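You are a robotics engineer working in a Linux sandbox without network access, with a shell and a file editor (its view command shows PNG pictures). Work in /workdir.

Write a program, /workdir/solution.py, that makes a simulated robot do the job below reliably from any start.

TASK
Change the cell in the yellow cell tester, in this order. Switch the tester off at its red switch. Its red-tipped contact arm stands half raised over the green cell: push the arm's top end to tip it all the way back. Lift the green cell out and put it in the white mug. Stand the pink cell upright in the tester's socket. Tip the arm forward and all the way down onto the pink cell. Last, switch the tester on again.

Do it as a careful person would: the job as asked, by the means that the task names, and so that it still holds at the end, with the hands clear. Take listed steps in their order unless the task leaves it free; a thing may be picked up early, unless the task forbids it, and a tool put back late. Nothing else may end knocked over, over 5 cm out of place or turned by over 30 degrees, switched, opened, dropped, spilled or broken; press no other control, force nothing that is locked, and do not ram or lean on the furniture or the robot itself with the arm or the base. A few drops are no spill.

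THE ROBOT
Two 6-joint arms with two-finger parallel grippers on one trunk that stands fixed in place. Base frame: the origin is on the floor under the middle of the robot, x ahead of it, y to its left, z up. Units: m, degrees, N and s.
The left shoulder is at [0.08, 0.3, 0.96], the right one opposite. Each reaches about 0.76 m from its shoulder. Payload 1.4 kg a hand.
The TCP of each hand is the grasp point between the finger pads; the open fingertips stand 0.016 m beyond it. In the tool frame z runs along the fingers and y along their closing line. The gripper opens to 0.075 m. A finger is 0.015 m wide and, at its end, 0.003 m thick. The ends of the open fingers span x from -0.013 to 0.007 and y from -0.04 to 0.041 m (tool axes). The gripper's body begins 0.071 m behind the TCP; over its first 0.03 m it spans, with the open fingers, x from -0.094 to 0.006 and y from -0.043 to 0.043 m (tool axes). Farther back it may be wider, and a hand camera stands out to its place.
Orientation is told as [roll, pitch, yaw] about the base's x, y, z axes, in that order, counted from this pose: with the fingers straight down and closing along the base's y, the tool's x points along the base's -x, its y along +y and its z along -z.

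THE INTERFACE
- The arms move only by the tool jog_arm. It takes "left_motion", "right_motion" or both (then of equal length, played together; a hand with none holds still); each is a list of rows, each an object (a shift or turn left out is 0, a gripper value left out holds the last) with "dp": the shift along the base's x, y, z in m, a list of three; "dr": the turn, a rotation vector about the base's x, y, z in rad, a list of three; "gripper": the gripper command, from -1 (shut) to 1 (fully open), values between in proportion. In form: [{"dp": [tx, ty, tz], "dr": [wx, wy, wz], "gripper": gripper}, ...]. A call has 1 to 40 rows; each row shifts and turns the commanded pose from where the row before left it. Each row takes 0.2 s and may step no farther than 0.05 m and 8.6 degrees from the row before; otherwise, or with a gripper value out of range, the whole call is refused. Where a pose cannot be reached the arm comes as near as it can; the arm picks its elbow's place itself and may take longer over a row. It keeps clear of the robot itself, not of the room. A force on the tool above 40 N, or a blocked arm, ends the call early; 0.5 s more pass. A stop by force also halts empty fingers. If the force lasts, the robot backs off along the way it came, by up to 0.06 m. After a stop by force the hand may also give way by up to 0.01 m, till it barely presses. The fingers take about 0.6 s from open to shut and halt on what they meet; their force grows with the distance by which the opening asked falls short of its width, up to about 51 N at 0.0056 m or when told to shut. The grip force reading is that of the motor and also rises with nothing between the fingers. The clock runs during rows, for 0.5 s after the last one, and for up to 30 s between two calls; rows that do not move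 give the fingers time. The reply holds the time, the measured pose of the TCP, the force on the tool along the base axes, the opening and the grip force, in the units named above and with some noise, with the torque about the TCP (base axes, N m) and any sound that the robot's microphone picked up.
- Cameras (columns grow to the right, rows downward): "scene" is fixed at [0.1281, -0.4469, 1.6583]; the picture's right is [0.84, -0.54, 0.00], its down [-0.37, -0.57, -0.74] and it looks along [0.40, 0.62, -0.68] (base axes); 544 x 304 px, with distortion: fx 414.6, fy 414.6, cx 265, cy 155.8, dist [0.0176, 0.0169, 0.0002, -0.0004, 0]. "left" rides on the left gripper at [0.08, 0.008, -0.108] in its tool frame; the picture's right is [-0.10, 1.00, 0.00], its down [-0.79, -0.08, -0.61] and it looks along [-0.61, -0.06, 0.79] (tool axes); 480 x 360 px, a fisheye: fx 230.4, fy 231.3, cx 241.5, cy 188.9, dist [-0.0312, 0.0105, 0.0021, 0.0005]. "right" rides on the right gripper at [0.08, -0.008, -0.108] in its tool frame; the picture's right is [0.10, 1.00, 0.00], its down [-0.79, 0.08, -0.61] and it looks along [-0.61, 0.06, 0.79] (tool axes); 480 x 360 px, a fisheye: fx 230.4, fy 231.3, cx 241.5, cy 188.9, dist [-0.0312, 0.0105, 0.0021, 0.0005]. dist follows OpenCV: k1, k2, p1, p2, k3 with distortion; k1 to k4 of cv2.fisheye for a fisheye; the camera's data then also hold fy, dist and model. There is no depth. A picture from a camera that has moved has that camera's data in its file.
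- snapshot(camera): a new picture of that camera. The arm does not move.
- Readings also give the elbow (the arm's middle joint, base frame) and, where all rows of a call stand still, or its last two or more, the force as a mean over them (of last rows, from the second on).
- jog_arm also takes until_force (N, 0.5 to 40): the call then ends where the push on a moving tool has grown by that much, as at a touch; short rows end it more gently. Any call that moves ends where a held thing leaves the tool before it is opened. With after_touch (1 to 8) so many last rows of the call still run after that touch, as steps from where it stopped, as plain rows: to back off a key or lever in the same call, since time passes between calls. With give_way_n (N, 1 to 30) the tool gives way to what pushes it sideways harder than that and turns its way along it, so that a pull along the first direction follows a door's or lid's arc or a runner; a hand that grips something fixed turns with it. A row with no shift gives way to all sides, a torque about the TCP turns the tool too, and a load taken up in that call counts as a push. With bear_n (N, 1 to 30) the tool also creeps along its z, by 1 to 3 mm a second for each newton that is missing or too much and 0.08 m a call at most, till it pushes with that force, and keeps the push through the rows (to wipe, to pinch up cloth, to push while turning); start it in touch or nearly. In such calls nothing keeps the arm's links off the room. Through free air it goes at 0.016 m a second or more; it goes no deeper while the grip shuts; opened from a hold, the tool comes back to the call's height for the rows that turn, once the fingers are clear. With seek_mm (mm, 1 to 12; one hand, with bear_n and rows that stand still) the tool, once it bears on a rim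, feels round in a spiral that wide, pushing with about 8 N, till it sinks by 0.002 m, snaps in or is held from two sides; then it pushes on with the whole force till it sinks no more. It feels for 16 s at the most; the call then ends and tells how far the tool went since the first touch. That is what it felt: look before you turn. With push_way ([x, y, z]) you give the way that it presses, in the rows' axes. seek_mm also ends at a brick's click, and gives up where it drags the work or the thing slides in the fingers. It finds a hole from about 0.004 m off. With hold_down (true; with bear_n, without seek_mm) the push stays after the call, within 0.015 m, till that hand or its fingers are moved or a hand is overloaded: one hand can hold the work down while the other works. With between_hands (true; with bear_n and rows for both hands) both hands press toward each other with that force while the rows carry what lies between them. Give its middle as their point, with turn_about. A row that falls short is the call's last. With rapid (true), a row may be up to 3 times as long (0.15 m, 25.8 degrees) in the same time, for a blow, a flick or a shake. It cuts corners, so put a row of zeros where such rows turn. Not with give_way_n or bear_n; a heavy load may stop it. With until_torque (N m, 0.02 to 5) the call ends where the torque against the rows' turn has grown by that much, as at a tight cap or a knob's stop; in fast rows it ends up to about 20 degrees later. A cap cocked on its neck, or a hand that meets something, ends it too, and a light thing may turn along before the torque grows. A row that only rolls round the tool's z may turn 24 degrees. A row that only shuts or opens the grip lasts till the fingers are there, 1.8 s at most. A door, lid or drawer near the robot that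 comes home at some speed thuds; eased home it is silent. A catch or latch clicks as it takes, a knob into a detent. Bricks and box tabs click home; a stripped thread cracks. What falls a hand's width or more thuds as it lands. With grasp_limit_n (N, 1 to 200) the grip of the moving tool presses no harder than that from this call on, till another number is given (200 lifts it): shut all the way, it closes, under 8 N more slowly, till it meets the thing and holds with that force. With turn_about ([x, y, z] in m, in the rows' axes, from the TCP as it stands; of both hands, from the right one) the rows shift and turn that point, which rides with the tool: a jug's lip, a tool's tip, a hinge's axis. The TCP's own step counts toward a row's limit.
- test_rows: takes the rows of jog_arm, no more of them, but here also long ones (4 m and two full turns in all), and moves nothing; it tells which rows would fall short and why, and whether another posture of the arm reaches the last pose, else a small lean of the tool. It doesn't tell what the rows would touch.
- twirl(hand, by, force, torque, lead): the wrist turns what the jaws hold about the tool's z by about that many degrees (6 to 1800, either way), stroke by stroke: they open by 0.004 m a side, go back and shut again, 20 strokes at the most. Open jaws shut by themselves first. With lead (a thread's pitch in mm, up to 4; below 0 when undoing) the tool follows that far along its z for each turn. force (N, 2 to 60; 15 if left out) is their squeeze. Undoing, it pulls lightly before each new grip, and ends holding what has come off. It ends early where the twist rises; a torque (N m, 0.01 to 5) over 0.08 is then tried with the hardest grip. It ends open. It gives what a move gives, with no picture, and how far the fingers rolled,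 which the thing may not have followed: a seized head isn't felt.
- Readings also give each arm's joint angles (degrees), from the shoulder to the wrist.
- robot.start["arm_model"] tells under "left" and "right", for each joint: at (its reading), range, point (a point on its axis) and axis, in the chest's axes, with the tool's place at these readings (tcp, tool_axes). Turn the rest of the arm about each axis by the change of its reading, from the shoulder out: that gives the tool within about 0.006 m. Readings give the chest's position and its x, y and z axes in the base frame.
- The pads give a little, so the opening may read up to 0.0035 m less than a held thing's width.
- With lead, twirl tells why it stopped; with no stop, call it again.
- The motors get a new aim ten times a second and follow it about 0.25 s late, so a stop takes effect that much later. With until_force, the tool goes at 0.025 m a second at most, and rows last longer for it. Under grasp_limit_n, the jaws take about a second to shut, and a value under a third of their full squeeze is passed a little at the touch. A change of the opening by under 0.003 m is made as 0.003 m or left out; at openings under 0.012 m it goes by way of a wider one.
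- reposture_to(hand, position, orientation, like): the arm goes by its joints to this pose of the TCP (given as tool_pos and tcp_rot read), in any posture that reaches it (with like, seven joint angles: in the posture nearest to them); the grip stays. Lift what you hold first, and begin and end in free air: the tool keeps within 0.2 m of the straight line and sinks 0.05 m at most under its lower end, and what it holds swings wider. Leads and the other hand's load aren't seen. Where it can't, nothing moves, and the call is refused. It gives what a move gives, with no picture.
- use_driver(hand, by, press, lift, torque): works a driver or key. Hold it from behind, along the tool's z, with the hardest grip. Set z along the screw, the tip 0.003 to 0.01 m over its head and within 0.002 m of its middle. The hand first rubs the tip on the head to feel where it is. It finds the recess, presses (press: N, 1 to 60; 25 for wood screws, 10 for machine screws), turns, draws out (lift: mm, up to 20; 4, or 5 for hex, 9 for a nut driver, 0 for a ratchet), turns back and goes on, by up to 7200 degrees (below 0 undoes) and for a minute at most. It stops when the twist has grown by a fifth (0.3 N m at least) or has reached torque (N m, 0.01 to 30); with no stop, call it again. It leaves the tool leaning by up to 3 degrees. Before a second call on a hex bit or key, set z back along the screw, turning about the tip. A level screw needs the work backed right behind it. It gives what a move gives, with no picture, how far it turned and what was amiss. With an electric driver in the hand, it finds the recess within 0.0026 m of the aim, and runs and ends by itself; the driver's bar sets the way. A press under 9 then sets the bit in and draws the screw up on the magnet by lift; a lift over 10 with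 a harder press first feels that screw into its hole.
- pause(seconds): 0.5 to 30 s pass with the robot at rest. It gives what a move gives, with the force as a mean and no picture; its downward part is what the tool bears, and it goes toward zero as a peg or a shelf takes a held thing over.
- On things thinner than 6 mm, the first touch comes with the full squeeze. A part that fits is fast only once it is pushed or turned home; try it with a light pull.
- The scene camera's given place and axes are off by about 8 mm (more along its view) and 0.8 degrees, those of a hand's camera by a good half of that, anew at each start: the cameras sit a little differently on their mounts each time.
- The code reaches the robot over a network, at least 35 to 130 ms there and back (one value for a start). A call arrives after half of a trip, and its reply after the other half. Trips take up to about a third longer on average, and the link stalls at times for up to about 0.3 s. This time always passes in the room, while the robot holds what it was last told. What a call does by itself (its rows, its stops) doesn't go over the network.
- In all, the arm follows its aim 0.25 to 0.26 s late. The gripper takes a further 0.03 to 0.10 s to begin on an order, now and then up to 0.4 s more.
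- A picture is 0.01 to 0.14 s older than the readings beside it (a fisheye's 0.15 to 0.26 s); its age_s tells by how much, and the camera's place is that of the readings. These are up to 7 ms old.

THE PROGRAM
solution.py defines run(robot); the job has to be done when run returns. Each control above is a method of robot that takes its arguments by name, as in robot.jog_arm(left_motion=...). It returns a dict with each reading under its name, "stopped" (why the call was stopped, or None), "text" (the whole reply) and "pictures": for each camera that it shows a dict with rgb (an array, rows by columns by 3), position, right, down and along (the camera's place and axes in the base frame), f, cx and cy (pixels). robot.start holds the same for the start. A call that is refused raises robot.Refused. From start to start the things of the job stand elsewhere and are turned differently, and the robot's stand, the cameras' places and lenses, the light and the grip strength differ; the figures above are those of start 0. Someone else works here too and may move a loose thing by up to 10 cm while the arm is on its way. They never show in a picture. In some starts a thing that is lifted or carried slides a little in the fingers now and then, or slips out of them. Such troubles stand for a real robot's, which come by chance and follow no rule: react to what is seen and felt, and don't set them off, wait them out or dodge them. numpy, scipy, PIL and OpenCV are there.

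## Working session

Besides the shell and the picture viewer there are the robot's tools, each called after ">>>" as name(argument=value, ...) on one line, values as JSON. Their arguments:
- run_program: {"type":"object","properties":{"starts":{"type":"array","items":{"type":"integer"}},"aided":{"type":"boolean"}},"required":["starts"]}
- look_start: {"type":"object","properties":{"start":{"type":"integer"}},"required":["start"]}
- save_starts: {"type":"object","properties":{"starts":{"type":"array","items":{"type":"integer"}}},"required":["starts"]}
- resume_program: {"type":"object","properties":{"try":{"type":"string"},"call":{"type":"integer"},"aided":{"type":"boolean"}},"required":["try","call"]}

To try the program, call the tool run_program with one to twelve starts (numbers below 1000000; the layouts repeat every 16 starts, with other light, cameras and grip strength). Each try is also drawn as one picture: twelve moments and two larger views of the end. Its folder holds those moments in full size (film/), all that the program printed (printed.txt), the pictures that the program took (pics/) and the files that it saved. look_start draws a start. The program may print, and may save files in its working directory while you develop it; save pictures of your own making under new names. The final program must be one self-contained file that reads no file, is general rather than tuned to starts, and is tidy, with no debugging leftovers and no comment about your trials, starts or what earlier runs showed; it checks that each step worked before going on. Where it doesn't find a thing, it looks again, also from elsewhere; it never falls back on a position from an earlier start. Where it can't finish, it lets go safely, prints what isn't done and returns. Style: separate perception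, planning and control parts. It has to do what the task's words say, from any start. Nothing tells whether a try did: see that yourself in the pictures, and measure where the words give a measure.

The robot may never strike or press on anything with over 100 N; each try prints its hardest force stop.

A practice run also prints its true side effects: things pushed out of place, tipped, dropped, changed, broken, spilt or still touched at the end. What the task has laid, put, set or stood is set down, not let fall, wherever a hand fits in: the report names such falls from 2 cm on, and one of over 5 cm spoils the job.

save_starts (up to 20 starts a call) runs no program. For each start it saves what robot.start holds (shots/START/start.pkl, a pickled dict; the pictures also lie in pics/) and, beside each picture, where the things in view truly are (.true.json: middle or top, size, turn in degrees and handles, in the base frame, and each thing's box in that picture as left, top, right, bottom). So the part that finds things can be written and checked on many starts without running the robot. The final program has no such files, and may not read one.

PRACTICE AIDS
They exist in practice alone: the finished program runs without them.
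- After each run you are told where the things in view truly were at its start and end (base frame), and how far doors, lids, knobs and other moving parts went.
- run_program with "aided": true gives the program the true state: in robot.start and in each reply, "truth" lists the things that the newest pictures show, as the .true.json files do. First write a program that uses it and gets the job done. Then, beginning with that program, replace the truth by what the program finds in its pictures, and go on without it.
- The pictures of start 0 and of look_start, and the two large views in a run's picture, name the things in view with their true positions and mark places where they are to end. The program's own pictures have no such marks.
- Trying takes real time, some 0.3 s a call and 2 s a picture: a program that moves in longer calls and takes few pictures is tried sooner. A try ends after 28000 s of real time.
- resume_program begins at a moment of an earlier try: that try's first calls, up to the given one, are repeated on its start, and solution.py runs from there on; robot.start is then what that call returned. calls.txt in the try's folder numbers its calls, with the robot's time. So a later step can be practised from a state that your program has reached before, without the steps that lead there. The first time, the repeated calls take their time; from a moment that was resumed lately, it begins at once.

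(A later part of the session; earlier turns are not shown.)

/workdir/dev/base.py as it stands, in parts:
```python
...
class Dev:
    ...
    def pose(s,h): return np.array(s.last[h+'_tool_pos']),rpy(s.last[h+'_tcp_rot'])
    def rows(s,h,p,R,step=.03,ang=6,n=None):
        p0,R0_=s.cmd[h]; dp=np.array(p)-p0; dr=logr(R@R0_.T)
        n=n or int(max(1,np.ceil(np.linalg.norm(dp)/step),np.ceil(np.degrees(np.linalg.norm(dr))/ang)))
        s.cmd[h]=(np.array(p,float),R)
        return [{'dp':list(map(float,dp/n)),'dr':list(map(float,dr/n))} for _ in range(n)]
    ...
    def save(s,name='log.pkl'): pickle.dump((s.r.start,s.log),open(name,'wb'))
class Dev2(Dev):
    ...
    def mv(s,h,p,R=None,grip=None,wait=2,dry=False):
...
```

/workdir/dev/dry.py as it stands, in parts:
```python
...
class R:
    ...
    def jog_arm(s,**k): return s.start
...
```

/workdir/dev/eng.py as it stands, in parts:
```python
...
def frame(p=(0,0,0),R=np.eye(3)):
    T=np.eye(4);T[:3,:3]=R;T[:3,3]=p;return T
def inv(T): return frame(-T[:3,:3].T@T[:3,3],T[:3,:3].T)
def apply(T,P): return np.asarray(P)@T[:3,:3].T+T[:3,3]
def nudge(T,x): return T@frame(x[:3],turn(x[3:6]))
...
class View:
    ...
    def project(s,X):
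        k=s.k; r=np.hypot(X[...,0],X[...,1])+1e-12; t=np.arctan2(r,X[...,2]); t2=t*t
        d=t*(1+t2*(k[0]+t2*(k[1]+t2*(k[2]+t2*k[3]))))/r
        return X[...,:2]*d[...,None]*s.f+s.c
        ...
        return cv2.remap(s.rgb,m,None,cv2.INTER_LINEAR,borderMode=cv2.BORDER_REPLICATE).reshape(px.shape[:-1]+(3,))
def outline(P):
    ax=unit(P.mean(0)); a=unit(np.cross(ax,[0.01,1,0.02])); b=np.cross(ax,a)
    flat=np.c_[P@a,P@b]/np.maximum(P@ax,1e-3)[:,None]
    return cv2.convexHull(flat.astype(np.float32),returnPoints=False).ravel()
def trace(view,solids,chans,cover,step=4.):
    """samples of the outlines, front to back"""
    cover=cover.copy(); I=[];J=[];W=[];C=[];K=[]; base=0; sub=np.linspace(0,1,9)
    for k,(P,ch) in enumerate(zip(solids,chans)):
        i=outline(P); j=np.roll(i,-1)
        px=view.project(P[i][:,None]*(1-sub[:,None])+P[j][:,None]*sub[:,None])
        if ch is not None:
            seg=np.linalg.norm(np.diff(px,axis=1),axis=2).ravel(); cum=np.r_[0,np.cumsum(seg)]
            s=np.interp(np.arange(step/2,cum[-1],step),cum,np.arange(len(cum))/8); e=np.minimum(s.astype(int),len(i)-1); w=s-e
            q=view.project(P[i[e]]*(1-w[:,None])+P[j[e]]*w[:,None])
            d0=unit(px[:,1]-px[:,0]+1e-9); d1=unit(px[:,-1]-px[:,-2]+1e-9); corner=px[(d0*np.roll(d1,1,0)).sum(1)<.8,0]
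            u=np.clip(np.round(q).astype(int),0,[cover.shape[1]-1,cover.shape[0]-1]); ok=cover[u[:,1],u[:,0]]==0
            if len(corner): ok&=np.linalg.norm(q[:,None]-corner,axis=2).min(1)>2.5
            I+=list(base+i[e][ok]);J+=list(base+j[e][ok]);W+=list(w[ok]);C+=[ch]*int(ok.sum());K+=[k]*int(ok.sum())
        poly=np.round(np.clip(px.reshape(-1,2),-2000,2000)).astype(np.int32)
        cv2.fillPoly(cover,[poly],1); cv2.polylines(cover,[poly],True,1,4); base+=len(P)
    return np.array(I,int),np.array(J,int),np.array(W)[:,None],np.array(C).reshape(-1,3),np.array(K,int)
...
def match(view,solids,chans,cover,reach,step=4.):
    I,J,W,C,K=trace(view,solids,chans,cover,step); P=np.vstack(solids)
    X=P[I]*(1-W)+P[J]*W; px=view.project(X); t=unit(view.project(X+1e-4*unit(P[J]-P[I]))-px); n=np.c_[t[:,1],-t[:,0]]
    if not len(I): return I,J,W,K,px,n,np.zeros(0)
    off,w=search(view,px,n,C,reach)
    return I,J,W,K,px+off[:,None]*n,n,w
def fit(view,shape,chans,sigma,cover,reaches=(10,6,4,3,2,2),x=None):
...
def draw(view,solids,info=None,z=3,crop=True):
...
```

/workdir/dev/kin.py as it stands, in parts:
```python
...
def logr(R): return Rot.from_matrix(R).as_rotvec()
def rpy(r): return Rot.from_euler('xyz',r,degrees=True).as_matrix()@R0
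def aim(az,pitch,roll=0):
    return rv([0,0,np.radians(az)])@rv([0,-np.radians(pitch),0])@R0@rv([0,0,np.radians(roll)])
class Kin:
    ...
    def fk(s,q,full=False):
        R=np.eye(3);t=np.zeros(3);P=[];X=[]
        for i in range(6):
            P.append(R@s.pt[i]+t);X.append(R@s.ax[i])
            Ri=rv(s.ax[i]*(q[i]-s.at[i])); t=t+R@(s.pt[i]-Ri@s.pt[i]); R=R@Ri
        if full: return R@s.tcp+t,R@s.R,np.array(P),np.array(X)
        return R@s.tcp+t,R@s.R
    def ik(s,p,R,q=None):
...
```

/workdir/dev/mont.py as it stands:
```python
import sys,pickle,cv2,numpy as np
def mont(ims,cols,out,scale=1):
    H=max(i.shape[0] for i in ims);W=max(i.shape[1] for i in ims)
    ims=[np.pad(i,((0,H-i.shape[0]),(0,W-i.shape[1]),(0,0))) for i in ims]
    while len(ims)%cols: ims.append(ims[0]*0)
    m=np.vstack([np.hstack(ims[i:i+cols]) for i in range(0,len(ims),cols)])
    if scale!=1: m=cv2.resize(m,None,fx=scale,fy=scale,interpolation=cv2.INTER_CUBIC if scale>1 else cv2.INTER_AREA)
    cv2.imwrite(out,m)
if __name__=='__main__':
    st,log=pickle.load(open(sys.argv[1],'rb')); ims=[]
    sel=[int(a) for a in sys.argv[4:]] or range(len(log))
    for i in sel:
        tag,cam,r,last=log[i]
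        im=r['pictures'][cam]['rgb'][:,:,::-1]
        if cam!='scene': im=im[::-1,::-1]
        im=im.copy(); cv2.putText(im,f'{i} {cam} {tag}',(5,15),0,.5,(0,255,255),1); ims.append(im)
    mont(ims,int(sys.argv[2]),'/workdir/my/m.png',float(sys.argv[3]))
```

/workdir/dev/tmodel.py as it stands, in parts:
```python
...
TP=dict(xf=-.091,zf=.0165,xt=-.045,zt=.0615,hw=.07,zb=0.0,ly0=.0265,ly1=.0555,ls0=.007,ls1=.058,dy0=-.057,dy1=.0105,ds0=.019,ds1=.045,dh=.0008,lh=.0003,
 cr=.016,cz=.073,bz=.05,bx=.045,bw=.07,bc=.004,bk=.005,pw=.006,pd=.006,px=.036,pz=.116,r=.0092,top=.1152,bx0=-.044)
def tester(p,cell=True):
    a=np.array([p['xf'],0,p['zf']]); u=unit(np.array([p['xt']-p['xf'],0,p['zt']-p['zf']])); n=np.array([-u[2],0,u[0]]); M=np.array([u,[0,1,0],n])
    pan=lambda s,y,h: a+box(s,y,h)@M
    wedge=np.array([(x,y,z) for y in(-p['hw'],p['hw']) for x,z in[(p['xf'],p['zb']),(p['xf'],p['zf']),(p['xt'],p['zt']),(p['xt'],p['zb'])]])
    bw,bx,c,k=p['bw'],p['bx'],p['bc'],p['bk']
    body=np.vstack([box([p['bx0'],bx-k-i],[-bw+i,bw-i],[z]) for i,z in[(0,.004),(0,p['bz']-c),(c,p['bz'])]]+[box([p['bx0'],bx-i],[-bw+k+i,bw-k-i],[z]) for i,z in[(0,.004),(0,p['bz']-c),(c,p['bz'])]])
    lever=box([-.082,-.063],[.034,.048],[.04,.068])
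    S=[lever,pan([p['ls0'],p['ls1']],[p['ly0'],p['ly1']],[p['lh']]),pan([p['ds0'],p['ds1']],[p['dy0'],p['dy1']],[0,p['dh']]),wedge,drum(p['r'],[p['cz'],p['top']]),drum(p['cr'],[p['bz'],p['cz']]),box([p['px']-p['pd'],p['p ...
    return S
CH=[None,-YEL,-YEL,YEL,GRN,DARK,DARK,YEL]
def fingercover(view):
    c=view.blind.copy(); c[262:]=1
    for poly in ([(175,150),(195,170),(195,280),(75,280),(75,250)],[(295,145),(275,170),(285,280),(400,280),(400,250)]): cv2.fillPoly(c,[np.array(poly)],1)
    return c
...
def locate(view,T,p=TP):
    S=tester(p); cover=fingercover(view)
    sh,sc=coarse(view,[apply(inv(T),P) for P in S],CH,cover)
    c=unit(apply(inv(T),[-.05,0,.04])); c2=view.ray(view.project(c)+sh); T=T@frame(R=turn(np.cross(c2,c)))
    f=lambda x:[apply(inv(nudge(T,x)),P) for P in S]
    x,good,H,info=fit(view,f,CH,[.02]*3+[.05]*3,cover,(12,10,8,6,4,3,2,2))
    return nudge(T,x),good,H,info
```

View /workdir/my/m.png

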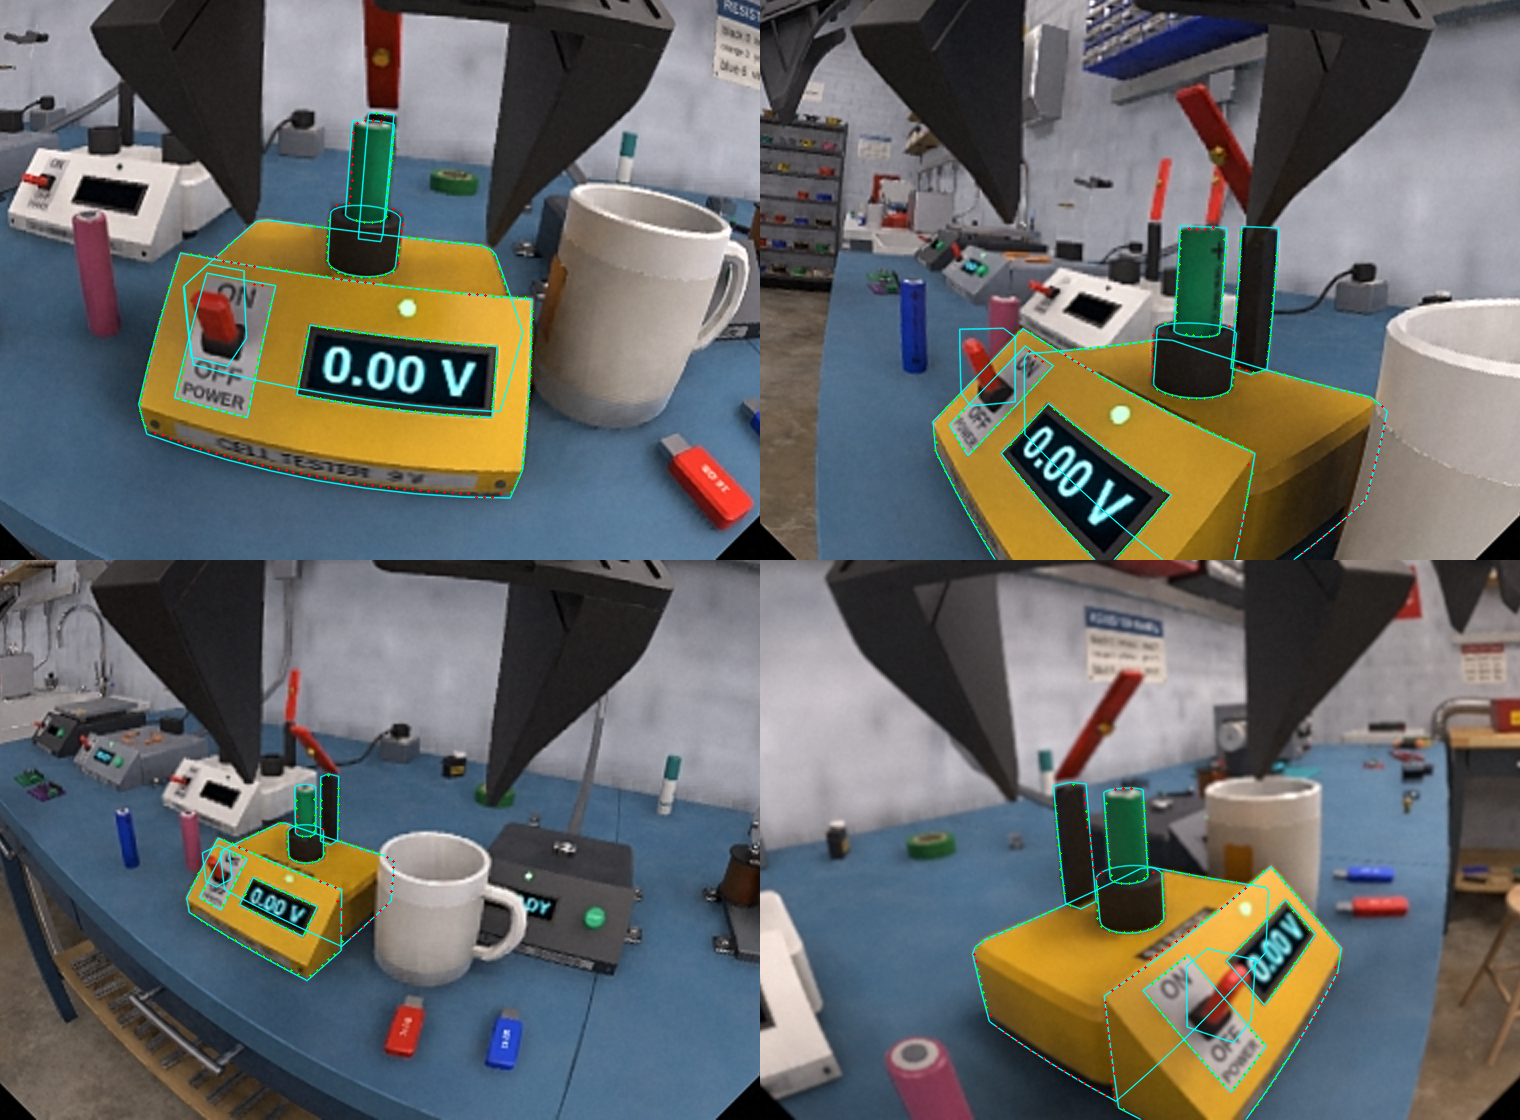

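```bash
cd /workdir; sed -i "s/(0,.004)/(0,p['b0'])/g; s/bx0=-.044)/bx0=-.044,b0=.008)/" dev/tmodel.py; cat > dev/t3.py <<'EOF'
import sys; sys.path.insert(0,'/workdir/dev')
import eng; eng.GAMMA=float(sys.argv[1])
from tmodel import *
import pickle,time
np.set_printoptions(precision=2,suppress=True,linewidth=170)
logs={r:pickle.load(open(f'runs/{r}/log.pkl','rb'))[1] for r in ['003_start1','003_start0']}
ALL=pickle.load(open('my/poses.pkl','rb'))
def solve(sel):
    V=[];Ts=[]
    for run,i,T,g in sel:
        l=logs[run][i]; V.append(View(l[2]['pictures'][l[1]])); Ts.append(T)
    keys=list(TP); p=dict(TP); p['zb']=.002
    sig={k:.003 for k in keys}; sig.update(px=1e-5,pz=1e-5,top=.0002,hw=.0005,bx0=1e-5)
    for it in range(7):
        A=np.zeros((len(keys),)*2); b=np.zeros(len(keys)); keep=[]; rs=[]
        Sp=[np.vstack(tester({**p,k:p[k]+1e-5})) for k in keys]; S=tester(p); S0=np.vstack(S)
        for v,T in zip(V,Ts):
            I,J,W,K,e,n,w=match(v,[apply(inv(T),P) for P in S],CH,fingercover(v),4 if it<3 else 2,2.5)
            f=lambda P,T:((v.project(apply(inv(T),P[I]*(1-W)+P[J]*W))-e)*n).sum(1)
            r=f(S0,T); Jc=np.array([(f(S0,nudge(T,d*1e-5))-r)/1e-5 for d in np.eye(6)]).T; Jp=np.array([(f(P,T)-r)/1e-5 for P in Sp]).T
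            ww=w/(1+(r/(1.5 if it<3 else .7))**2)**2; Hi=np.linalg.inv(Jc.T@(Jc*ww[:,None])); B=Jc.T@(Jp*ww[:,None]); g=Jc.T@(ww*r)
            A+=Jp.T@(Jp*ww[:,None])-B.T@Hi@B; b+=Jp.T@(ww*r)-B.T@Hi@g; keep.append((Hi,B,g)); rs.append(r[w>0])
        s=np.array([sig[k] for k in keys]); d0=np.array([p[k]-TP[k] for k in keys])
        dp=-np.linalg.solve(A+np.diag(s**-2),b+d0/s**2)
        p={k:p[k]+d for k,d in zip(keys,dp)}; Ts=[nudge(T,-Hi@(g+B@dp)) for T,(Hi,B,g) in zip(Ts,keep)]
    rs=np.concatenate(rs); print('med',np.median(abs(rs)).round(3),'in',(abs(rs)<1).mean().round(2),' '.join(f'{k}={v*1e3:.2f}' for k,v in p.items()))
solve(ALL)
solve([a for a in ALL if (a[0]=='003_start1')==(a[1]<10)])
solve([a for a in ALL if (a[0]=='003_start1')!=(a[1]<10)])
EOF
python3 dev/t3.py 1; python3 dev/t3.py 2.2
```

```text
med 0.14 in 0.97 xf=-91.29 zf=16.84 xt=-45.04 zt=62.96 hw=69.95 zb=3.27 ly0=26.73 ly1=55.16 ls0=7.49 ls1=57.91 dy0=-56.73 dy1=10.90 ds0=19.90 ds1=45.59 dh=0.51 lh=0.33 cr=16.60 cz=73.84 bz=51.29 bx=44.00 bw=69.29 bc=3.85 bk=5.56 pw=7.27 pd=4.14 px=36.00 pz=116.00 r=8.85 top=115.09 bx0=-44.00 b0=11.23
med 0.101 in 0.97 xf=-91.42 zf=16.28 xt=-45.11 zt=62.54 hw=70.03 zb=2.98 ly0=26.87 ly1=55.17 ls0=7.70 ls1=57.94 dy0=-56.94 dy1=10.99 ds0=19.92 ds1=45.83 dh=0.52 lh=0.32 cr=16.77 cz=73.52 bz=50.85 bx=44.24 bw=69.43 bc=3.88 bk=5.70 pw=7.42 pd=4.20 px=36.00 pz=116.00 r=8.92 top=115.15 bx0=-44.00 b0=11.17
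med 0.131 in 0.96 xf=-91.28 zf=16.83 xt=-45.01 zt=62.96 hw=70.02 zb=2.98 ly0=26.65 ly1=55.29 ls0=7.31 ls1=58.02 dy0=-56.59 dy1=10.81 ds0=19.94 ds1=45.44 dh=0.52 lh=0.33 cr=16.48 cz=73.85 bz=51.41 bx=43.89 bw=69.30 bc=3.85 bk=5.47 pw=7.15 pd=4.08 px=36.00 pz=116.00 r=8.77 top=115.13 bx0=-44.00 b0=10.75
med 0.102 in 0.97 xf=-91.21 zf=16.74 xt=-45.06 zt=62.93 hw=69.79 zb=3.78 ly0=27.25 ly1=54.59 ls0=8.17 ls1=57.44 dy0=-57.03 dy1=11.12 ds0=19.75 ds1=45.95 dh=0.74 lh=0.43 cr=16.95 cz=74.31 bz=51.04 bx=44.38 bw=69.42 bc=4.04 bk=5.72 pw=7.73 pd=4.28 px=36.00 pz=116.00 r=9.54 top=114.93 bx0=-44.00 b0=12.20
med 0.101 in 0.96 xf=-91.25 zf=16.67 xt=-45.05 zt=62.91 hw=69.89 zb=3.79 ly0=27.40 ly1=54.65 ls0=8.27 ls1=57.45 dy0=-57.13 dy1=11.23 ds0=19.78 ds1=46.03 dh=0.65 lh=0.42 cr=16.97 cz=74.30 bz=51.03 bx=44.32 bw=69.42 bc=3.95 bk=5.55 pw=7.70 pd=4.32 px=36.00 pz=116.00 r=9.52 top=115.04 bx0=-44.00 b0=12.20
med 0.087 in 0.97 xf=-91.44 zf=16.47 xt=-45.22 zt=62.76 hw=69.93 zb=3.30 ly0=27.19 ly1=54.72 ls0=8.07 ls1=57.59 dy0=-57.14 dy1=11.04 ds0=19.77 ds1=45.99 dh=0.84 lh=0.42 cr=16.99 cz=74.18 bz=50.86 bx=44.51 bw=69.57 bc=4.04 bk=5.75 pw=7.78 pd=4.26 px=36.00 pz=116.00 r=9.60 top=115.04 bx0=-44.00 b0=11.65
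```

```bash
cd /workdir; python3 - <<'EOF'
import sys; sys.path.insert(0,'dev')
from mont import *
a=pickle.load(open('runs/003_start1/log.pkl','rb'))[1]; b=pickle.load(open('runs/003_start0/log.pkl','rb'))[1]
def im(l): return (255*(l[2]['pictures'][l[1]]['rgb'][::-1,::-1,::-1]/255)**.6).astype(np.uint8)
def big(i,z): return cv2.resize(i,None,fx=z,fy=z,interpolation=cv2.INTER_CUBIC)
mont([big(im(a[16])[0:220,80:400],2.5),big(im(a[19])[0:220,80:400],2.5),big(im(b[17])[110:260,160:360],3.6),big(im(b[22])[110:260,160:360],3.6)],2,'my/m.png')
print(a[16][3]['right_opening'],a[19][3]['right_opening'])
EOF
```

```text
0.075 0.0
```

View /workdir/my/m.png

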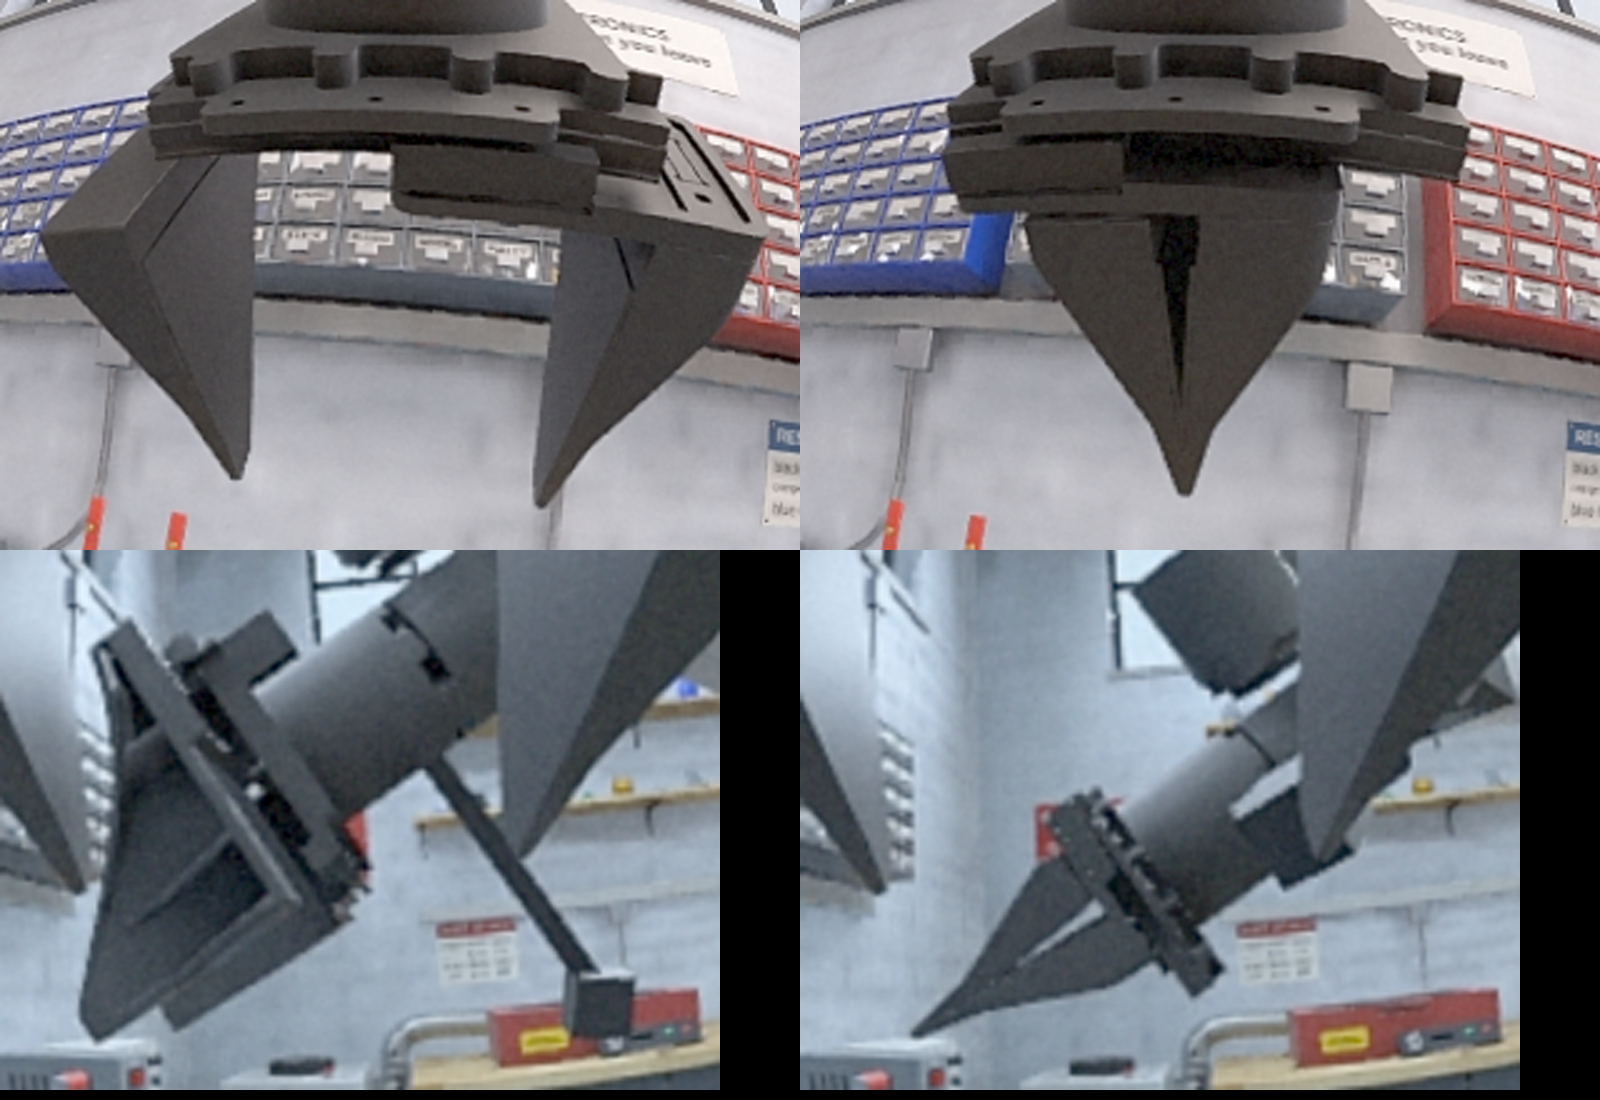

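>>> save_starts(starts=[16,17,18,19,20,21,22,23,24,25,26,27,28,29,30,31])

```text
shots/16: start.pkl, pics/000_scene.true.json, pics/000_right.true.json, pics/000_left.true.json
shots/17: start.pkl, pics/000_scene.true.json, pics/000_right.true.json, pics/000_left.true.json
shots/18: start.pkl, pics/000_scene.true.json, pics/000_right.true.json, pics/000_left.true.json
shots/19: start.pkl, pics/000_scene.true.json, pics/000_right.true.json, pics/000_left.true.json
shots/20: start.pkl, pics/000_scene.true.json, pics/000_right.true.json, pics/000_left.true.json
shots/21: start.pkl, pics/000_scene.true.json, pics/000_right.true.json, pics/000_left.true.json
shots/22: start.pkl, pics/000_scene.true.json, pics/000_right.true.json, pics/000_left.true.json
shots/23: start.pkl, pics/000_scene.true.json, pics/000_right.true.json, pics/000_left.true.json
shots/24: start.pkl, pics/000_scene.true.json, pics/000_right.true.json, pics/000_left.true.json
shots/25: start.pkl, pics/000_scene.true.json, pics/000_right.true.json, pics/000_left.true.json
shots/26: start.pkl, pics/000_scene.true.json, pics/000_right.true.json, pics/000_left.true.json
shots/27: start.pkl, pics/000_scene.true.json, pics/000_right.true.json, pics/000_left.true.json
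shots/28: start.pkl, pics/000_scene.true.json, pics/000_right.true.json, pics/000_left.true.json
shots/29: start.pkl, pics/000_scene.true.json, pics/000_right.true.json, pics/000_left.true.json
shots/30: start.pkl, pics/000_scene.true.json, pics/000_right.true.json, pics/000_left.true.json
shots/31: start.pkl, pics/000_scene.true.json, pics/000_right.true.json, pics/000_left.true.json
```

```bash
cd /workdir; cat > dev/fmodel.py <<'EOF'
from eng import *
from kin import rpy
FP=dict(xn=.006,zt=.016,t0=.0015,xf0=-.001,t1=.0205,z1=-.042,t2=.0245,z2=-.060,xf1=-.06,y5=0.002,y0=0.)
def fingers(p,g):
    F=np.array([(p['xn'],0,p['zt']),(p['xn'],p['t0'],p['zt']),(p['xf0'],0,p['zt']),(p['xf0'],p['t0'],p['zt']),(p['xn'],p['t1'],p['z1']),(p['xn'],p['t2'],p['z2']),(p['xf1'],p['y5'],p['z2']),(p['xn'],p['y5'],p['z2'])])
    F=F+[0,g/2+p['y0'],0]
    return [F,F*[1,-1,1]]
def mount(v,last,h): return inv(frame(last[h+'_tool_pos'],rpy(last[h+'_tcp_rot'])))@v.told
def bodycover(v):
    c=v.blind.copy(); c[250:]=1; return c
EOF
cat > dev/t4.py <<'EOF'
import sys; sys.path.insert(0,'/workdir/dev')
import eng; eng.GAMMA=1.8
from fmodel import *
from mont import mont
import pickle,time
np.set_printoptions(precision=2,suppress=True,linewidth=170)
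G=[]  # groups sharing a mount
for r in ['003_start1','003_start0']:
    st,L=pickle.load(open(f'runs/{r}/log.pkl','rb'))
    for h,ids in(('right',[0,2,4,7,16,19,19,21,21,23]),('left',[10,12,13,15])):
        G.append([(View(L[i][2]['pictures'][h]),L[i][3][h+'_opening']) for i in ids]); G[-1]=(mount(G[-1][0][0],L[ids[0]][3],h),G[-1],h)
for i in range(2,32):
    st=pickle.load(open(f'shots/{i}/start.pkl','rb'))
    for h in('left','right'):
        v=View(st['pictures'][h]); G.append((mount(v,st,h),[(v,st[h+'_opening'])],h))
p=dict(FP); keys=list(p); Z=[np.zeros(3)]*2; sig=np.array([.003]*3+[.007]*3)
X=[]
for M,vs,h in G:
    v,g=vs[0]; best=None
    for x0 in [(a,b,0,0,0,0) for a in(-.004,0,.004) for b in (-.004,0,.004)]:
        x,good,H,info=fit(v,lambda x:[apply(inv(nudge(M,x)),P) for P in fingers(p,g)],Z,sig,bodycover(v),(6,4,3,2),np.array(x0,float))
        if best is None or good.sum()>best[0]: best=(good.sum(),x)
    X.append(best[1])
for it in range(8):
    A=np.zeros((len(keys),)*2); b=np.zeros(len(keys)); keep=[]; rs=[]
    for (M,vs,h),x in zip(G,X):
        Hc=np.diag(sig**-2); gg=x/sig**2; B=np.zeros((6,len(keys)))
        for v,g in vs:
            S=fingers(p,g); S0=np.vstack(S); Sp=[np.vstack(fingers({**p,k:p[k]+1e-5},g)) for k in keys]
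            I,J,W,K,e,n,w=match(v,[apply(inv(nudge(M,x)),P) for P in S],Z,bodycover(v),3 if it<3 else 2,2.5)
            f=lambda P,x:((v.project(apply(inv(nudge(M,x)),P[I]*(1-W)+P[J]*W))-e)*n).sum(1)
            r=f(S0,x); Jc=np.array([(f(S0,x+d*1e-5)-r)/1e-5 for d in np.eye(6)]).T; Jp=np.array([(f(P,x)-r)/1e-5 for P in Sp]).T
            ww=.3*w/(1+(r/(1.5 if it<3 else 1))**2)**2; Hc+=Jc.T@(Jc*ww[:,None]); B+=Jc.T@(Jp*ww[:,None]); gg=gg+Jc.T@(ww*r)
            A+=Jp.T@(Jp*ww[:,None]); b+=Jp.T@(ww*r); rs.append(r[w>0])
        Hi=np.linalg.inv(Hc); A-=B.T@Hi@B; b-=B.T@Hi@gg; keep.append((Hi,B,gg))
    s=np.array([.003 if k not in('z2','xf1') else 1e-5 if k=='z2' else .01 for k in keys]); d0=np.array([p[k]-FP[k] for k in keys])
    dp=-np.linalg.solve(A+np.diag(s**-2),b+d0/s**2)
    p={k:p[k]+d for k,d in zip(keys,dp)}; X=[x-Hi@(g+B@dp) for x,(Hi,B,g) in zip(X,keep)]
rs=np.concatenate(rs); print('med',np.median(abs(rs)).round(3),'in',(abs(rs)<1).mean().round(2),' '.join(f'{k}={v*1e3:.2f}' for k,v in p.items()))
X=np.array(X); print(X.mean(0)*1e3,X.std(0)*1e3,abs(X).max(0)*1e3); print(X[:4]*1e3)
ims=[]
for gi,vi in[(0,4),(0,5),(10,0),(21,0)]:
    M,vs,h=G[gi]; v,g=vs[vi]; ims.append(draw(v,[apply(inv(nudge(M,X[gi])),P) for P in fingers(p,g)],None,2)[120:480,140:820])
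mont(ims,2,'my/m.png')
pickle.dump(X,open('my/mounts.pkl','wb'))
EOF
python3 dev/t4.py
```

```text
med 0.477 in 0.81 xn=9.10 zt=11.07 t0=-0.17 xf0=-3.19 t1=23.25 z1=-52.30 t2=23.39 z2=-60.00 xf1=-67.77 y5=3.79 y0=-1.45
[ 0.11 -0.16  0.21  0.06  0.8   0.89] [2.61 2.04 3.08 1.75 2.19 2.29] [5.85 4.69 7.7  4.93 6.33 5.46]
[[-2.44  0.52 -0.35  3.89  4.6  -0.02]
 [-0.63 -1.79  0.93  1.97  2.02  4.82]
 [-5.85  2.28  1.6   3.7  -6.33  2.3 ]
 [ 2.81  1.19  0.57  1.62  0.12 -5.46]]
```

View /workdir/my/m.png

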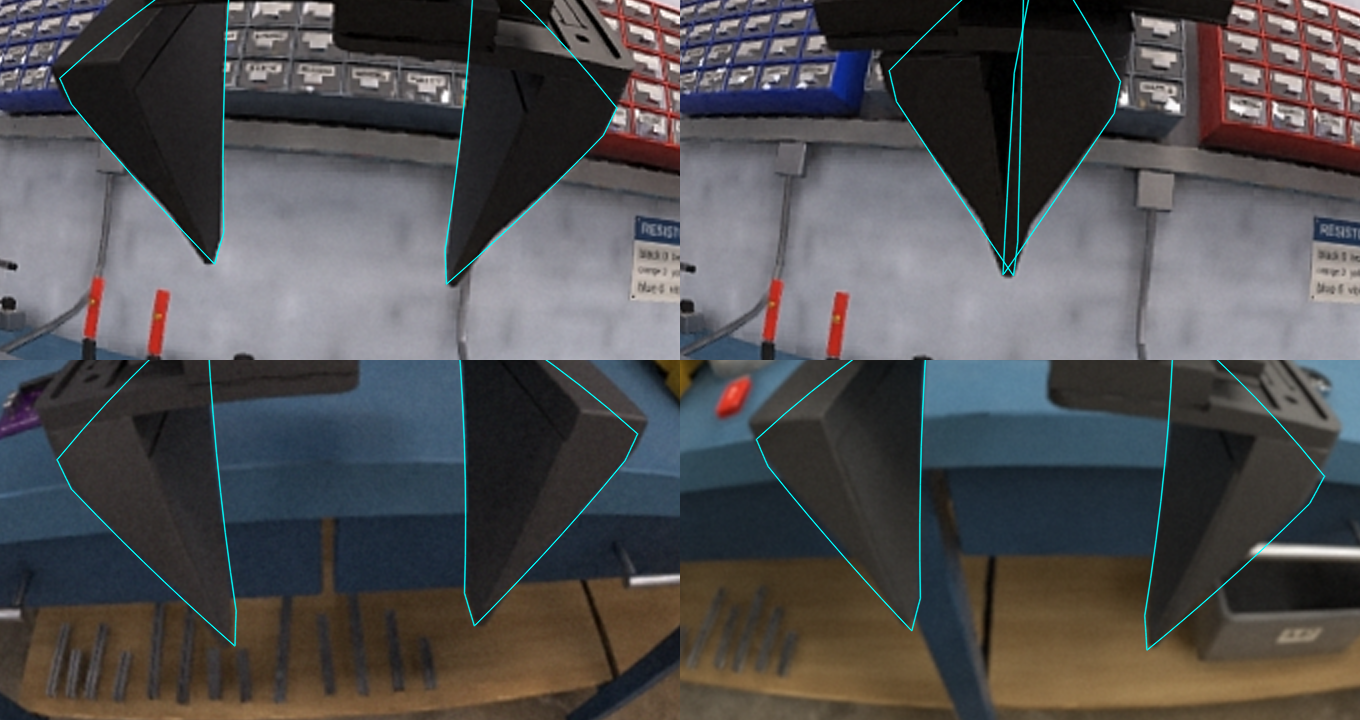

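```bash
cd /workdir; python3 - <<'EOF'
import re
s=open('dev/eng.py').read()
s=s.replace("def outline(P):\n","CONVEX=True\ndef outline(P):\n")
s=s.replace("    return cv2.convexHull(flat.astype(np.float32),returnPoints=False).ravel()","    if not CONVEX: return np.arange(len(P))[::1 if cv2.contourArea(flat.astype(np.float32),True)>0 else -1]\n    return cv2.convexHull(flat.astype(np.float32),returnPoints=False).ravel()")
s=s.replace("d0*np.roll(d1,1,0)).sum(1)<.8,0]","d0*np.roll(d1,1,0)).sum(1)<(.8 if CONVEX else -2),0]")
open('dev/eng.py','w').write(s)
EOF
cat > dev/fmodel.py <<'EOF'
from eng import *
from kin import rpy
ZS=[.006,-.004,-.015,-.028,-.04,-.05,-.06]
FP=dict(xn=.006,zt=.016,t0=.0015,xf0=-.002,xf1=-.025,xf2=-.052,y0=0.,y1=.0005,y2=.002,**{f't{i+1}':t for i,t in enumerate([.004,.007,.0115,.017,.0215,.024,.0255])})
def fingers(p,g):
    F=np.array([(p['xf2'],p['y2'],-.045),(p['xf1'],p['y1'],-.012),(p['xf0'],p['y0'],p['zt']),(p['xn'],p['y0'],p['zt']),(p['xn'],p['t0'],p['zt'])]+[(p['xn'],p[f't{i+1}'],z) for i,z in enumerate(ZS)]+[(p['xn'],p['t7'],-.07)])
    F=F+[0,g/2,0]
    return [F,F*[1,-1,1]]
def mount(v,last,h): return inv(frame(last[h+'_tool_pos'],rpy(last[h+'_tcp_rot'])))@v.told
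def bodycover(v,g=1):
    c=v.blind.copy(); c[252:]=1
    return c
EOF
python3 - <<'EOF'
s=open('/workdir/dev/t4.py').read()
s=s.replace("eng.GAMMA=1.8","eng.GAMMA=1.8; eng.CONVEX=False")
s=s.replace("s=np.array([.003 if k not in('z2','xf1') else 1e-5 if k=='z2' else .01 for k in keys])","s=np.array([{'y0':2e-4,'y1':5e-4,'y2':.001,'xf1':.01,'xf2':.01}.get(k,.003) for k in keys])")
s=s.replace("            f=lambda P,x:","            if g<.01: w=w*(I%13>=3)*(J%13>=3)\n            f=lambda P,x:")
s=s.replace("range(8)","range(12)")
open('/workdir/dev/t4.py','w').write(s)
EOF
python3 dev/t4.py
```

```text
med 0.146 in 0.97 xn=8.89 zt=13.06 t0=1.54 xf0=-4.23 xf1=-25.85 xf2=-54.88 y0=-0.83 y1=-0.02 y2=2.03 t1=3.00 t2=4.64 t3=6.93 t4=12.46 t5=17.45 t6=21.63 t7=21.96
[ 0.04 -0.44  0.57  0.48  1.1   0.89] [2.66 2.12 3.46 1.87 2.48 2.71] [6.09 4.96 8.69 5.65 7.62 7.23]
[[-2.87  0.11  0.44  1.81  6.35 -2.64]
 [-0.58 -1.97  1.53  1.21  2.03  4.65]
 [-6.09  2.06  2.28  3.06 -5.8   0.13]
 [ 2.81  0.44  1.24 -5.29  0.74 -4.79]]
```

View /workdir/my/m.png

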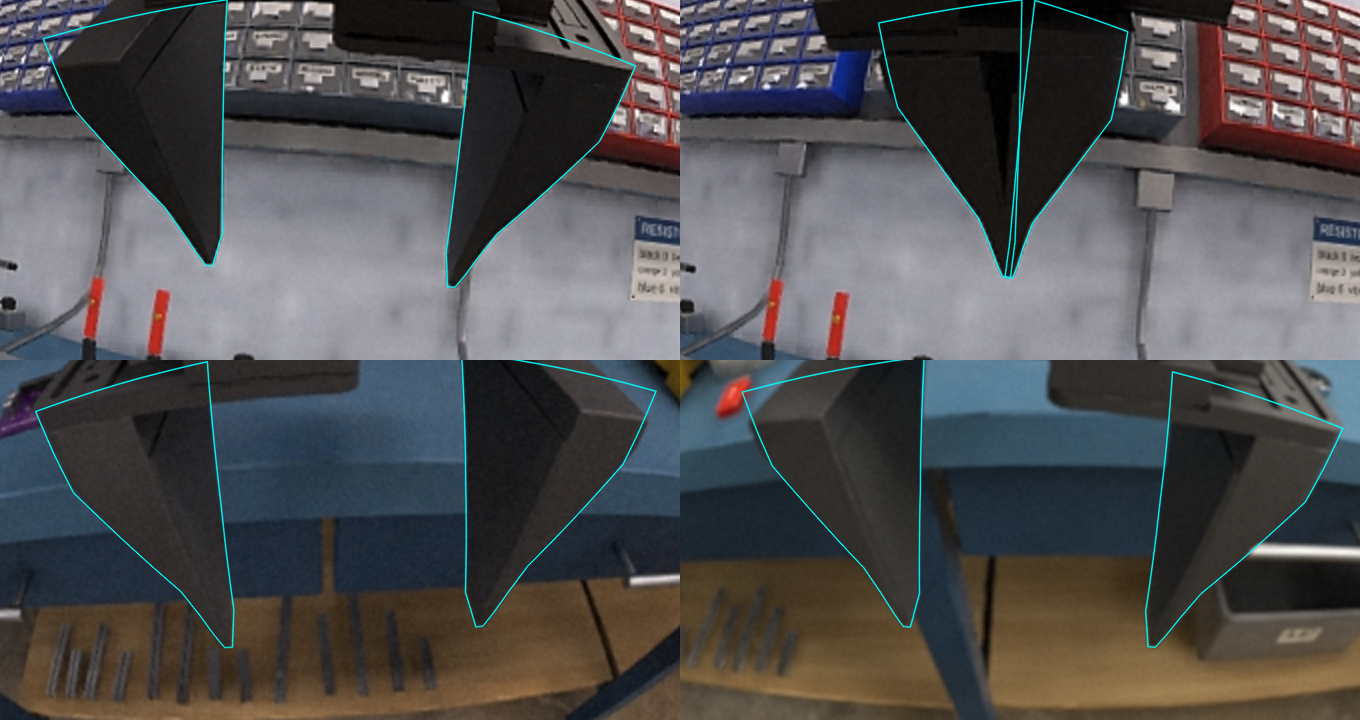

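```bash
cd /workdir; sed -i "s/y0=0.,/y0=0.,gc=-.002,/; s/    F=F+\[0,g\/2,0\]/    F=F+[0,(g if g>.001 else p['gc'])\/2,0]/" dev/fmodel.py; sed -i "s/'y0':2e-4/'y0':2e-5/" dev/t4.py; python3 dev/t4.py
```

```text
med 0.146 in 0.97 xn=7.03 zt=15.13 t0=2.70 xf0=-5.82 xf1=-29.51 xf2=-56.21 y0=-0.00 gc=-2.34 y1=0.92 y2=2.59 t1=4.50 t2=6.11 t3=8.81 t4=14.37 t5=19.40 t6=23.41 t7=23.53
[ 0.04 -0.06 -0.04  0.11  1.1   0.89] [2.74 2.18 3.51 1.96 2.49 2.77] [6.56 4.86 8.13 6.11 7.68 7.51]
[[-3.28  0.66 -0.44  1.92  7.3  -2.76]
 [-0.32 -1.59  0.86  0.88  1.44  4.71]
 [-6.56  2.68  1.39  3.08 -4.95  0.31]
 [ 3.19  0.87  0.59 -5.52 -0.08 -4.97]]
```

```bash
cd /workdir; cat > dev/t5.py <<'EOF'
import sys; sys.path.insert(0,'/workdir/dev')
import eng; eng.GAMMA=1.8
import tmodel
from tmodel import *
from fmodel import mount
from kin import *
import pickle
np.set_printoptions(precision=2,suppress=True,linewidth=170)
s="xf=-91.25 zf=16.7 xt=-45.05 zt=62.9 hw=69.85 zb=3.5 ly0=27.1 ly1=54.8 ls0=7.9 ls1=57.6 dy0=-56.95 dy1=11.05 ds0=19.8 ds1=45.85 dh=0.65 lh=0.4 cr=16.85 cz=74.15 bz=51.1 bx=44.3 bw=69.4 bc=4.0 bk=5.65 pw=7.6 pd=4.25 r=9.3 top=115.0 b0=11.9"
TP.update({k:float(v)/1e3 for k,v in (a.split('=') for a in s.split())})
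X=pickle.load(open('my/mounts.pkl','rb')); O=frame([.63,-.03,.86]); gi=0
for run in ['003_start1','003_start0']:
    st,L=pickle.load(open(f'runs/{run}/log.pkl','rb'))
    for h,ids in(('right',range(10)),('left',range(10,15))):
        K=Kin(st,h); M=nudge(mount(View(L[ids[0]][2]['pictures'][h]),L[ids[0]][3],h),X[gi]); gi+=1
        for i in ids:
            l=L[i]; v=View(l[2]['pictures'][h]); T,good,H,info=locate(v,inv(O)@v.told); Tt=O@T@inv(M)
            q0,_=K.ik(np.array(l[3][h+'_tool_pos']),rpy(l[3][h+'_tcp_rot']),np.radians(np.array(l[3][h+'_joint angles'])[K.idx]))
            q1,_=K.ik(Tt[:3,3],Tt[:3,:3],q0); Rr=rpy(l[3][h+'_tcp_rot'])
            print(h[0],i,np.degrees(q0).round(),'dq',np.degrees(q1-q0),'dp',(Tt[:3,3]-l[3][h+'_tool_pos'])*1e3,'dr tool',np.degrees(logr(Rr.T@Tt[:3,:3])))
EOF
python3 dev/t5.py
cat >> dev/base.py <<'EOF'
class Dev3(Dev2):
    def rep(s,h): pass
    def qnow(s,h):
        K=s.K[h]; return K.ik(*s.pose(h),np.radians(np.array(s.last[h+'_joint angles'])[K.idx]))[0]
    def jq(s,h,q,wait=2,n=1):
        K=s.K[h]; q0=s.q[h]; rows=[]
        for i in range(1,n+1): rows+=s.rows(h,*K.fk(q0+(q-q0)*i/n))
        s.q[h]=q.copy(); s.last=s.r.jog_arm(**{h+'_motion':rows+[{'dp':[0,0,0]} for _ in range(wait)]})
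        s.log.append((h,q.copy(),s.qnow(h),s.last))
EOF
cat > solution.py <<'EOF'
import sys; sys.path.insert(0,'/workdir/dev')
from base import *
def run(robot):
    D=Dev3(robot); rng=np.random.default_rng(0)
    for h,sg in [('left',1),('right',-1)]:
        D.mv(h,[.39,.3*sg,.98],aim(0,5)); D.mv(h,[.42,.3*sg,1.06],aim(0,30))
    for h,sg in [('left',1),('right',-1)]:
        D.mv(h,[.66,.25*sg,1.09],aim(-5*sg,72)); q0=D.q[h].copy()
        st=np.radians([.15,.15,.25,.25,.3,.3])
        for d in [1]*10+[-1]*14+[1]*8: D.jq(h,D.q[h]+d*st*np.array([1,1,1,-1,1,1]),wait=1)
        for k in range(6): D.jq(h,D.q[h],wait=4)
        for k in range(25): D.jq(h,q0+rng.normal(0,1,6)*np.radians([.6,.8,1,1,1,1]),wait=1,n=2)
    D.save()
EOF
```

```text
r 0 [26. 37. 47. 48. 91.  1.] dq [-0.73  2.35 -3.73  3.56 -1.3  -0.98] dp [ 0.86 -4.26 -6.56] dr tool [-0.74  2.19 -0.49]
r 1 [ 32.  52.  25.  65. 111.  25.] dq [ -0.88   5.97 -11.08   6.95  -1.41  -1.23] dp [ 0.91 -5.96 -7.15] dr tool [ 0.01  2.16 -1.2 ]
r 2 [ 32.  46.  48.  49. 111.  25.] dq [-0.83  2.17 -3.16  3.06 -1.22 -1.13] dp [ 0.99 -5.88 -7.42] dr tool [ 0.22  2.29 -1.2 ]
r 3 [33. 46. 51. 45. 98. 10.] dq [-0.82  2.03 -2.93  3.1  -1.12 -1.06] dp [ 0.83 -6.3  -7.31] dr tool [-0.22  2.34 -0.71]
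r 4 [28. 33. 73. 20. 93.  2.] dq [-0.59  1.56 -2.06  2.68 -1.56 -1.1 ] dp [ 0.38 -2.49 -8.24] dr tool [-1.03  2.23 -0.82]
r 5 [ 20.  32.  78.  15.  64. -16.] dq [-0.42  1.69 -2.44  3.26 -1.26 -0.89] dp [-0.28 -1.6  -7.11] dr tool [-1.48  1.8   0.44]
r 6 [27. 31. 54. 45. 91.  1.] dq [-0.76  2.12 -3.22  3.39 -1.36 -1.04] dp [ 0.99 -4.19 -6.7 ] dr tool [-0.75  2.31 -0.56]
r 7 [ 10.  42.  46.  38.  46. -27.] dq [-0.37  3.06 -5.33  4.77 -1.35 -0.75] dp [-0.1  -1.07 -4.87] dr tool [-1.67  0.98  1.16]
r 8 [15. 30. 61. 51. 93.  4.] dq [-0.83  1.86 -2.45  2.45 -1.59 -0.87] dp [ 0.5  -3.38 -5.45] dr tool [-0.98  1.95 -0.28]
r 9 [ 12.   5.  83.  53.  82. -10.] dq [-0.37  1.1  -0.93  1.53 -1.2  -0.56] dp [-1.23  0.21 -4.39] dr tool [-1.24  1.45 -0.01]
l 10 [25. 46. 29. 65. 87. -3.] dq [ 0.29 -1.23  1.61 -0.74  1.16  1.99] dp [-2.12 -0.06  3.25] dr tool [-0.99 -0.31 -1.75]
l 11 [ 23.  42.  53.  40.  70. -18.] dq [ 0.58 -1.15  1.64 -0.91  1.35  2.08] dp [-3.84 -2.24  1.66] dr tool [-0.97  0.03 -1.56]
l 12 [ 16.  56.  29.  53.  42. -40.] dq [ 0.38 -1.12  1.67 -0.78  0.95  1.94] dp [-2.88 -1.78  1.15] dr tool [-0.51  0.47 -1.57]
l 13 [ 34.  46.  45.  47. 107.  17.] dq [ 0.36 -1.2   2.09 -1.41  1.13  1.85] dp [-1.66 -0.92  1.8 ] dr tool [-0.67 -0.83 -1.75]
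l 14 [27. 13. 74. 53. 88. -2.] dq [ 0.69 -0.93  0.67 -0.41  1.28  2.06] dp [-3.31 -1.86  3.39] dr tool [-0.85 -0.63 -1.52]
r 0 [26. 37. 47. 47. 91.  1.] dq [ 0.3   0.81 -1.49  1.49  1.34  1.95] dp [-0.95  0.13 -1.5 ] dr tool [1.15 0.78 1.73]
r 1 [ 33.  51.  28.  63. 111.  25.] dq [ 0.15  1.49 -2.71  1.84  1.19  1.79] dp [ 0.41 -0.54 -0.97] dr tool [ 1.22 -0.01  1.45]
r 2 [ 33.  46.  49.  49. 111.  25.] dq [ 0.18  0.61 -0.81  0.85  1.3   1.78] dp [ 0.16 -0.85 -1.64] dr tool [ 1.32 -0.02  1.41]
r 3 [33. 46. 51. 45. 99. 11.] dq [ 0.21  0.61 -0.83  0.97  1.44  1.86] dp [-0.34 -1.03 -2.16] dr tool [1.43 0.44 1.57]
r 4 [28. 34. 73. 20. 93.  2.] dq [ 0.4   0.35 -0.45  0.93  1.11  1.88] dp [-2.13  1.52 -2.75] dr tool [0.83 0.77 1.59]
r 5 [ 20.  32.  78.  15.  64. -16.] dq [ 0.44  0.34 -0.56  1.17  1.27  2.01] dp [-2.16  1.69 -3.31] dr tool [0.62 1.17 2.19]
r 6 [27. 31. 54. 45. 92.  1.] dq [ 0.2   0.58 -0.99  1.21  1.18  1.9 ] dp [-0.8  -0.45 -1.78] dr tool [1.06 0.76 1.74]
r 7 [ 10.  42.  45.  39.  47. -27.] dq [ 0.5   0.78 -1.64  1.66  1.37  2.27] dp [-1.41  2.82 -2.16] dr tool [0.54 1.13 2.59]
r 8 [15. 30. 62. 51. 93.  4.] dq [ 0.26  0.56 -1.06  1.08  1.22  2.12] dp [-0.41  0.28 -0.13] dr tool [1.12 0.46 1.88]
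r 9 [12.  6. 82. 53. 82. -9.] dq [ 0.55  0.08 -0.2   0.53  1.32  2.24] dp [-1.9   1.41 -0.56] dr tool [0.9  0.59 1.87]
l 10 [25. 46. 30. 64. 87. -4.] dq [ 0.73  2.7  -5.13  3.45  2.95  1.14] dp [-0.27  0.85 -2.06] dr tool [-2.43  1.16 -0.61]
l 11 [ 23.  42.  53.  39.  70. -18.] dq [ 0.94  1.44 -2.43  2.29  2.95  1.13] dp [-0.65 -1.98 -4.74] dr tool [-1.76  2.04 -0.9 ]
l 12 [ 16.  55.  30.  52.  42. -40.] dq [ 0.95  4.65 -9.19  5.88  2.83  1.24] dp [ 0.08 -3.86 -5.7 ] dr tool [-0.8   2.5  -1.72]
l 13 [ 34.  46.  45.  47. 107.  18.] dq [ 0.6   1.49 -2.21  1.68  2.78  0.69] dp [ 0.66  1.11 -2.66] dr tool [-2.52  0.01  0.04]
l 14 [27. 13. 73. 53. 88. -2.] dq [ 1.    0.75 -1.06  1.24  2.99  1.16] dp [-0.41  0.31 -1.41] dr tool [-2.33  0.99 -0.4 ]
```

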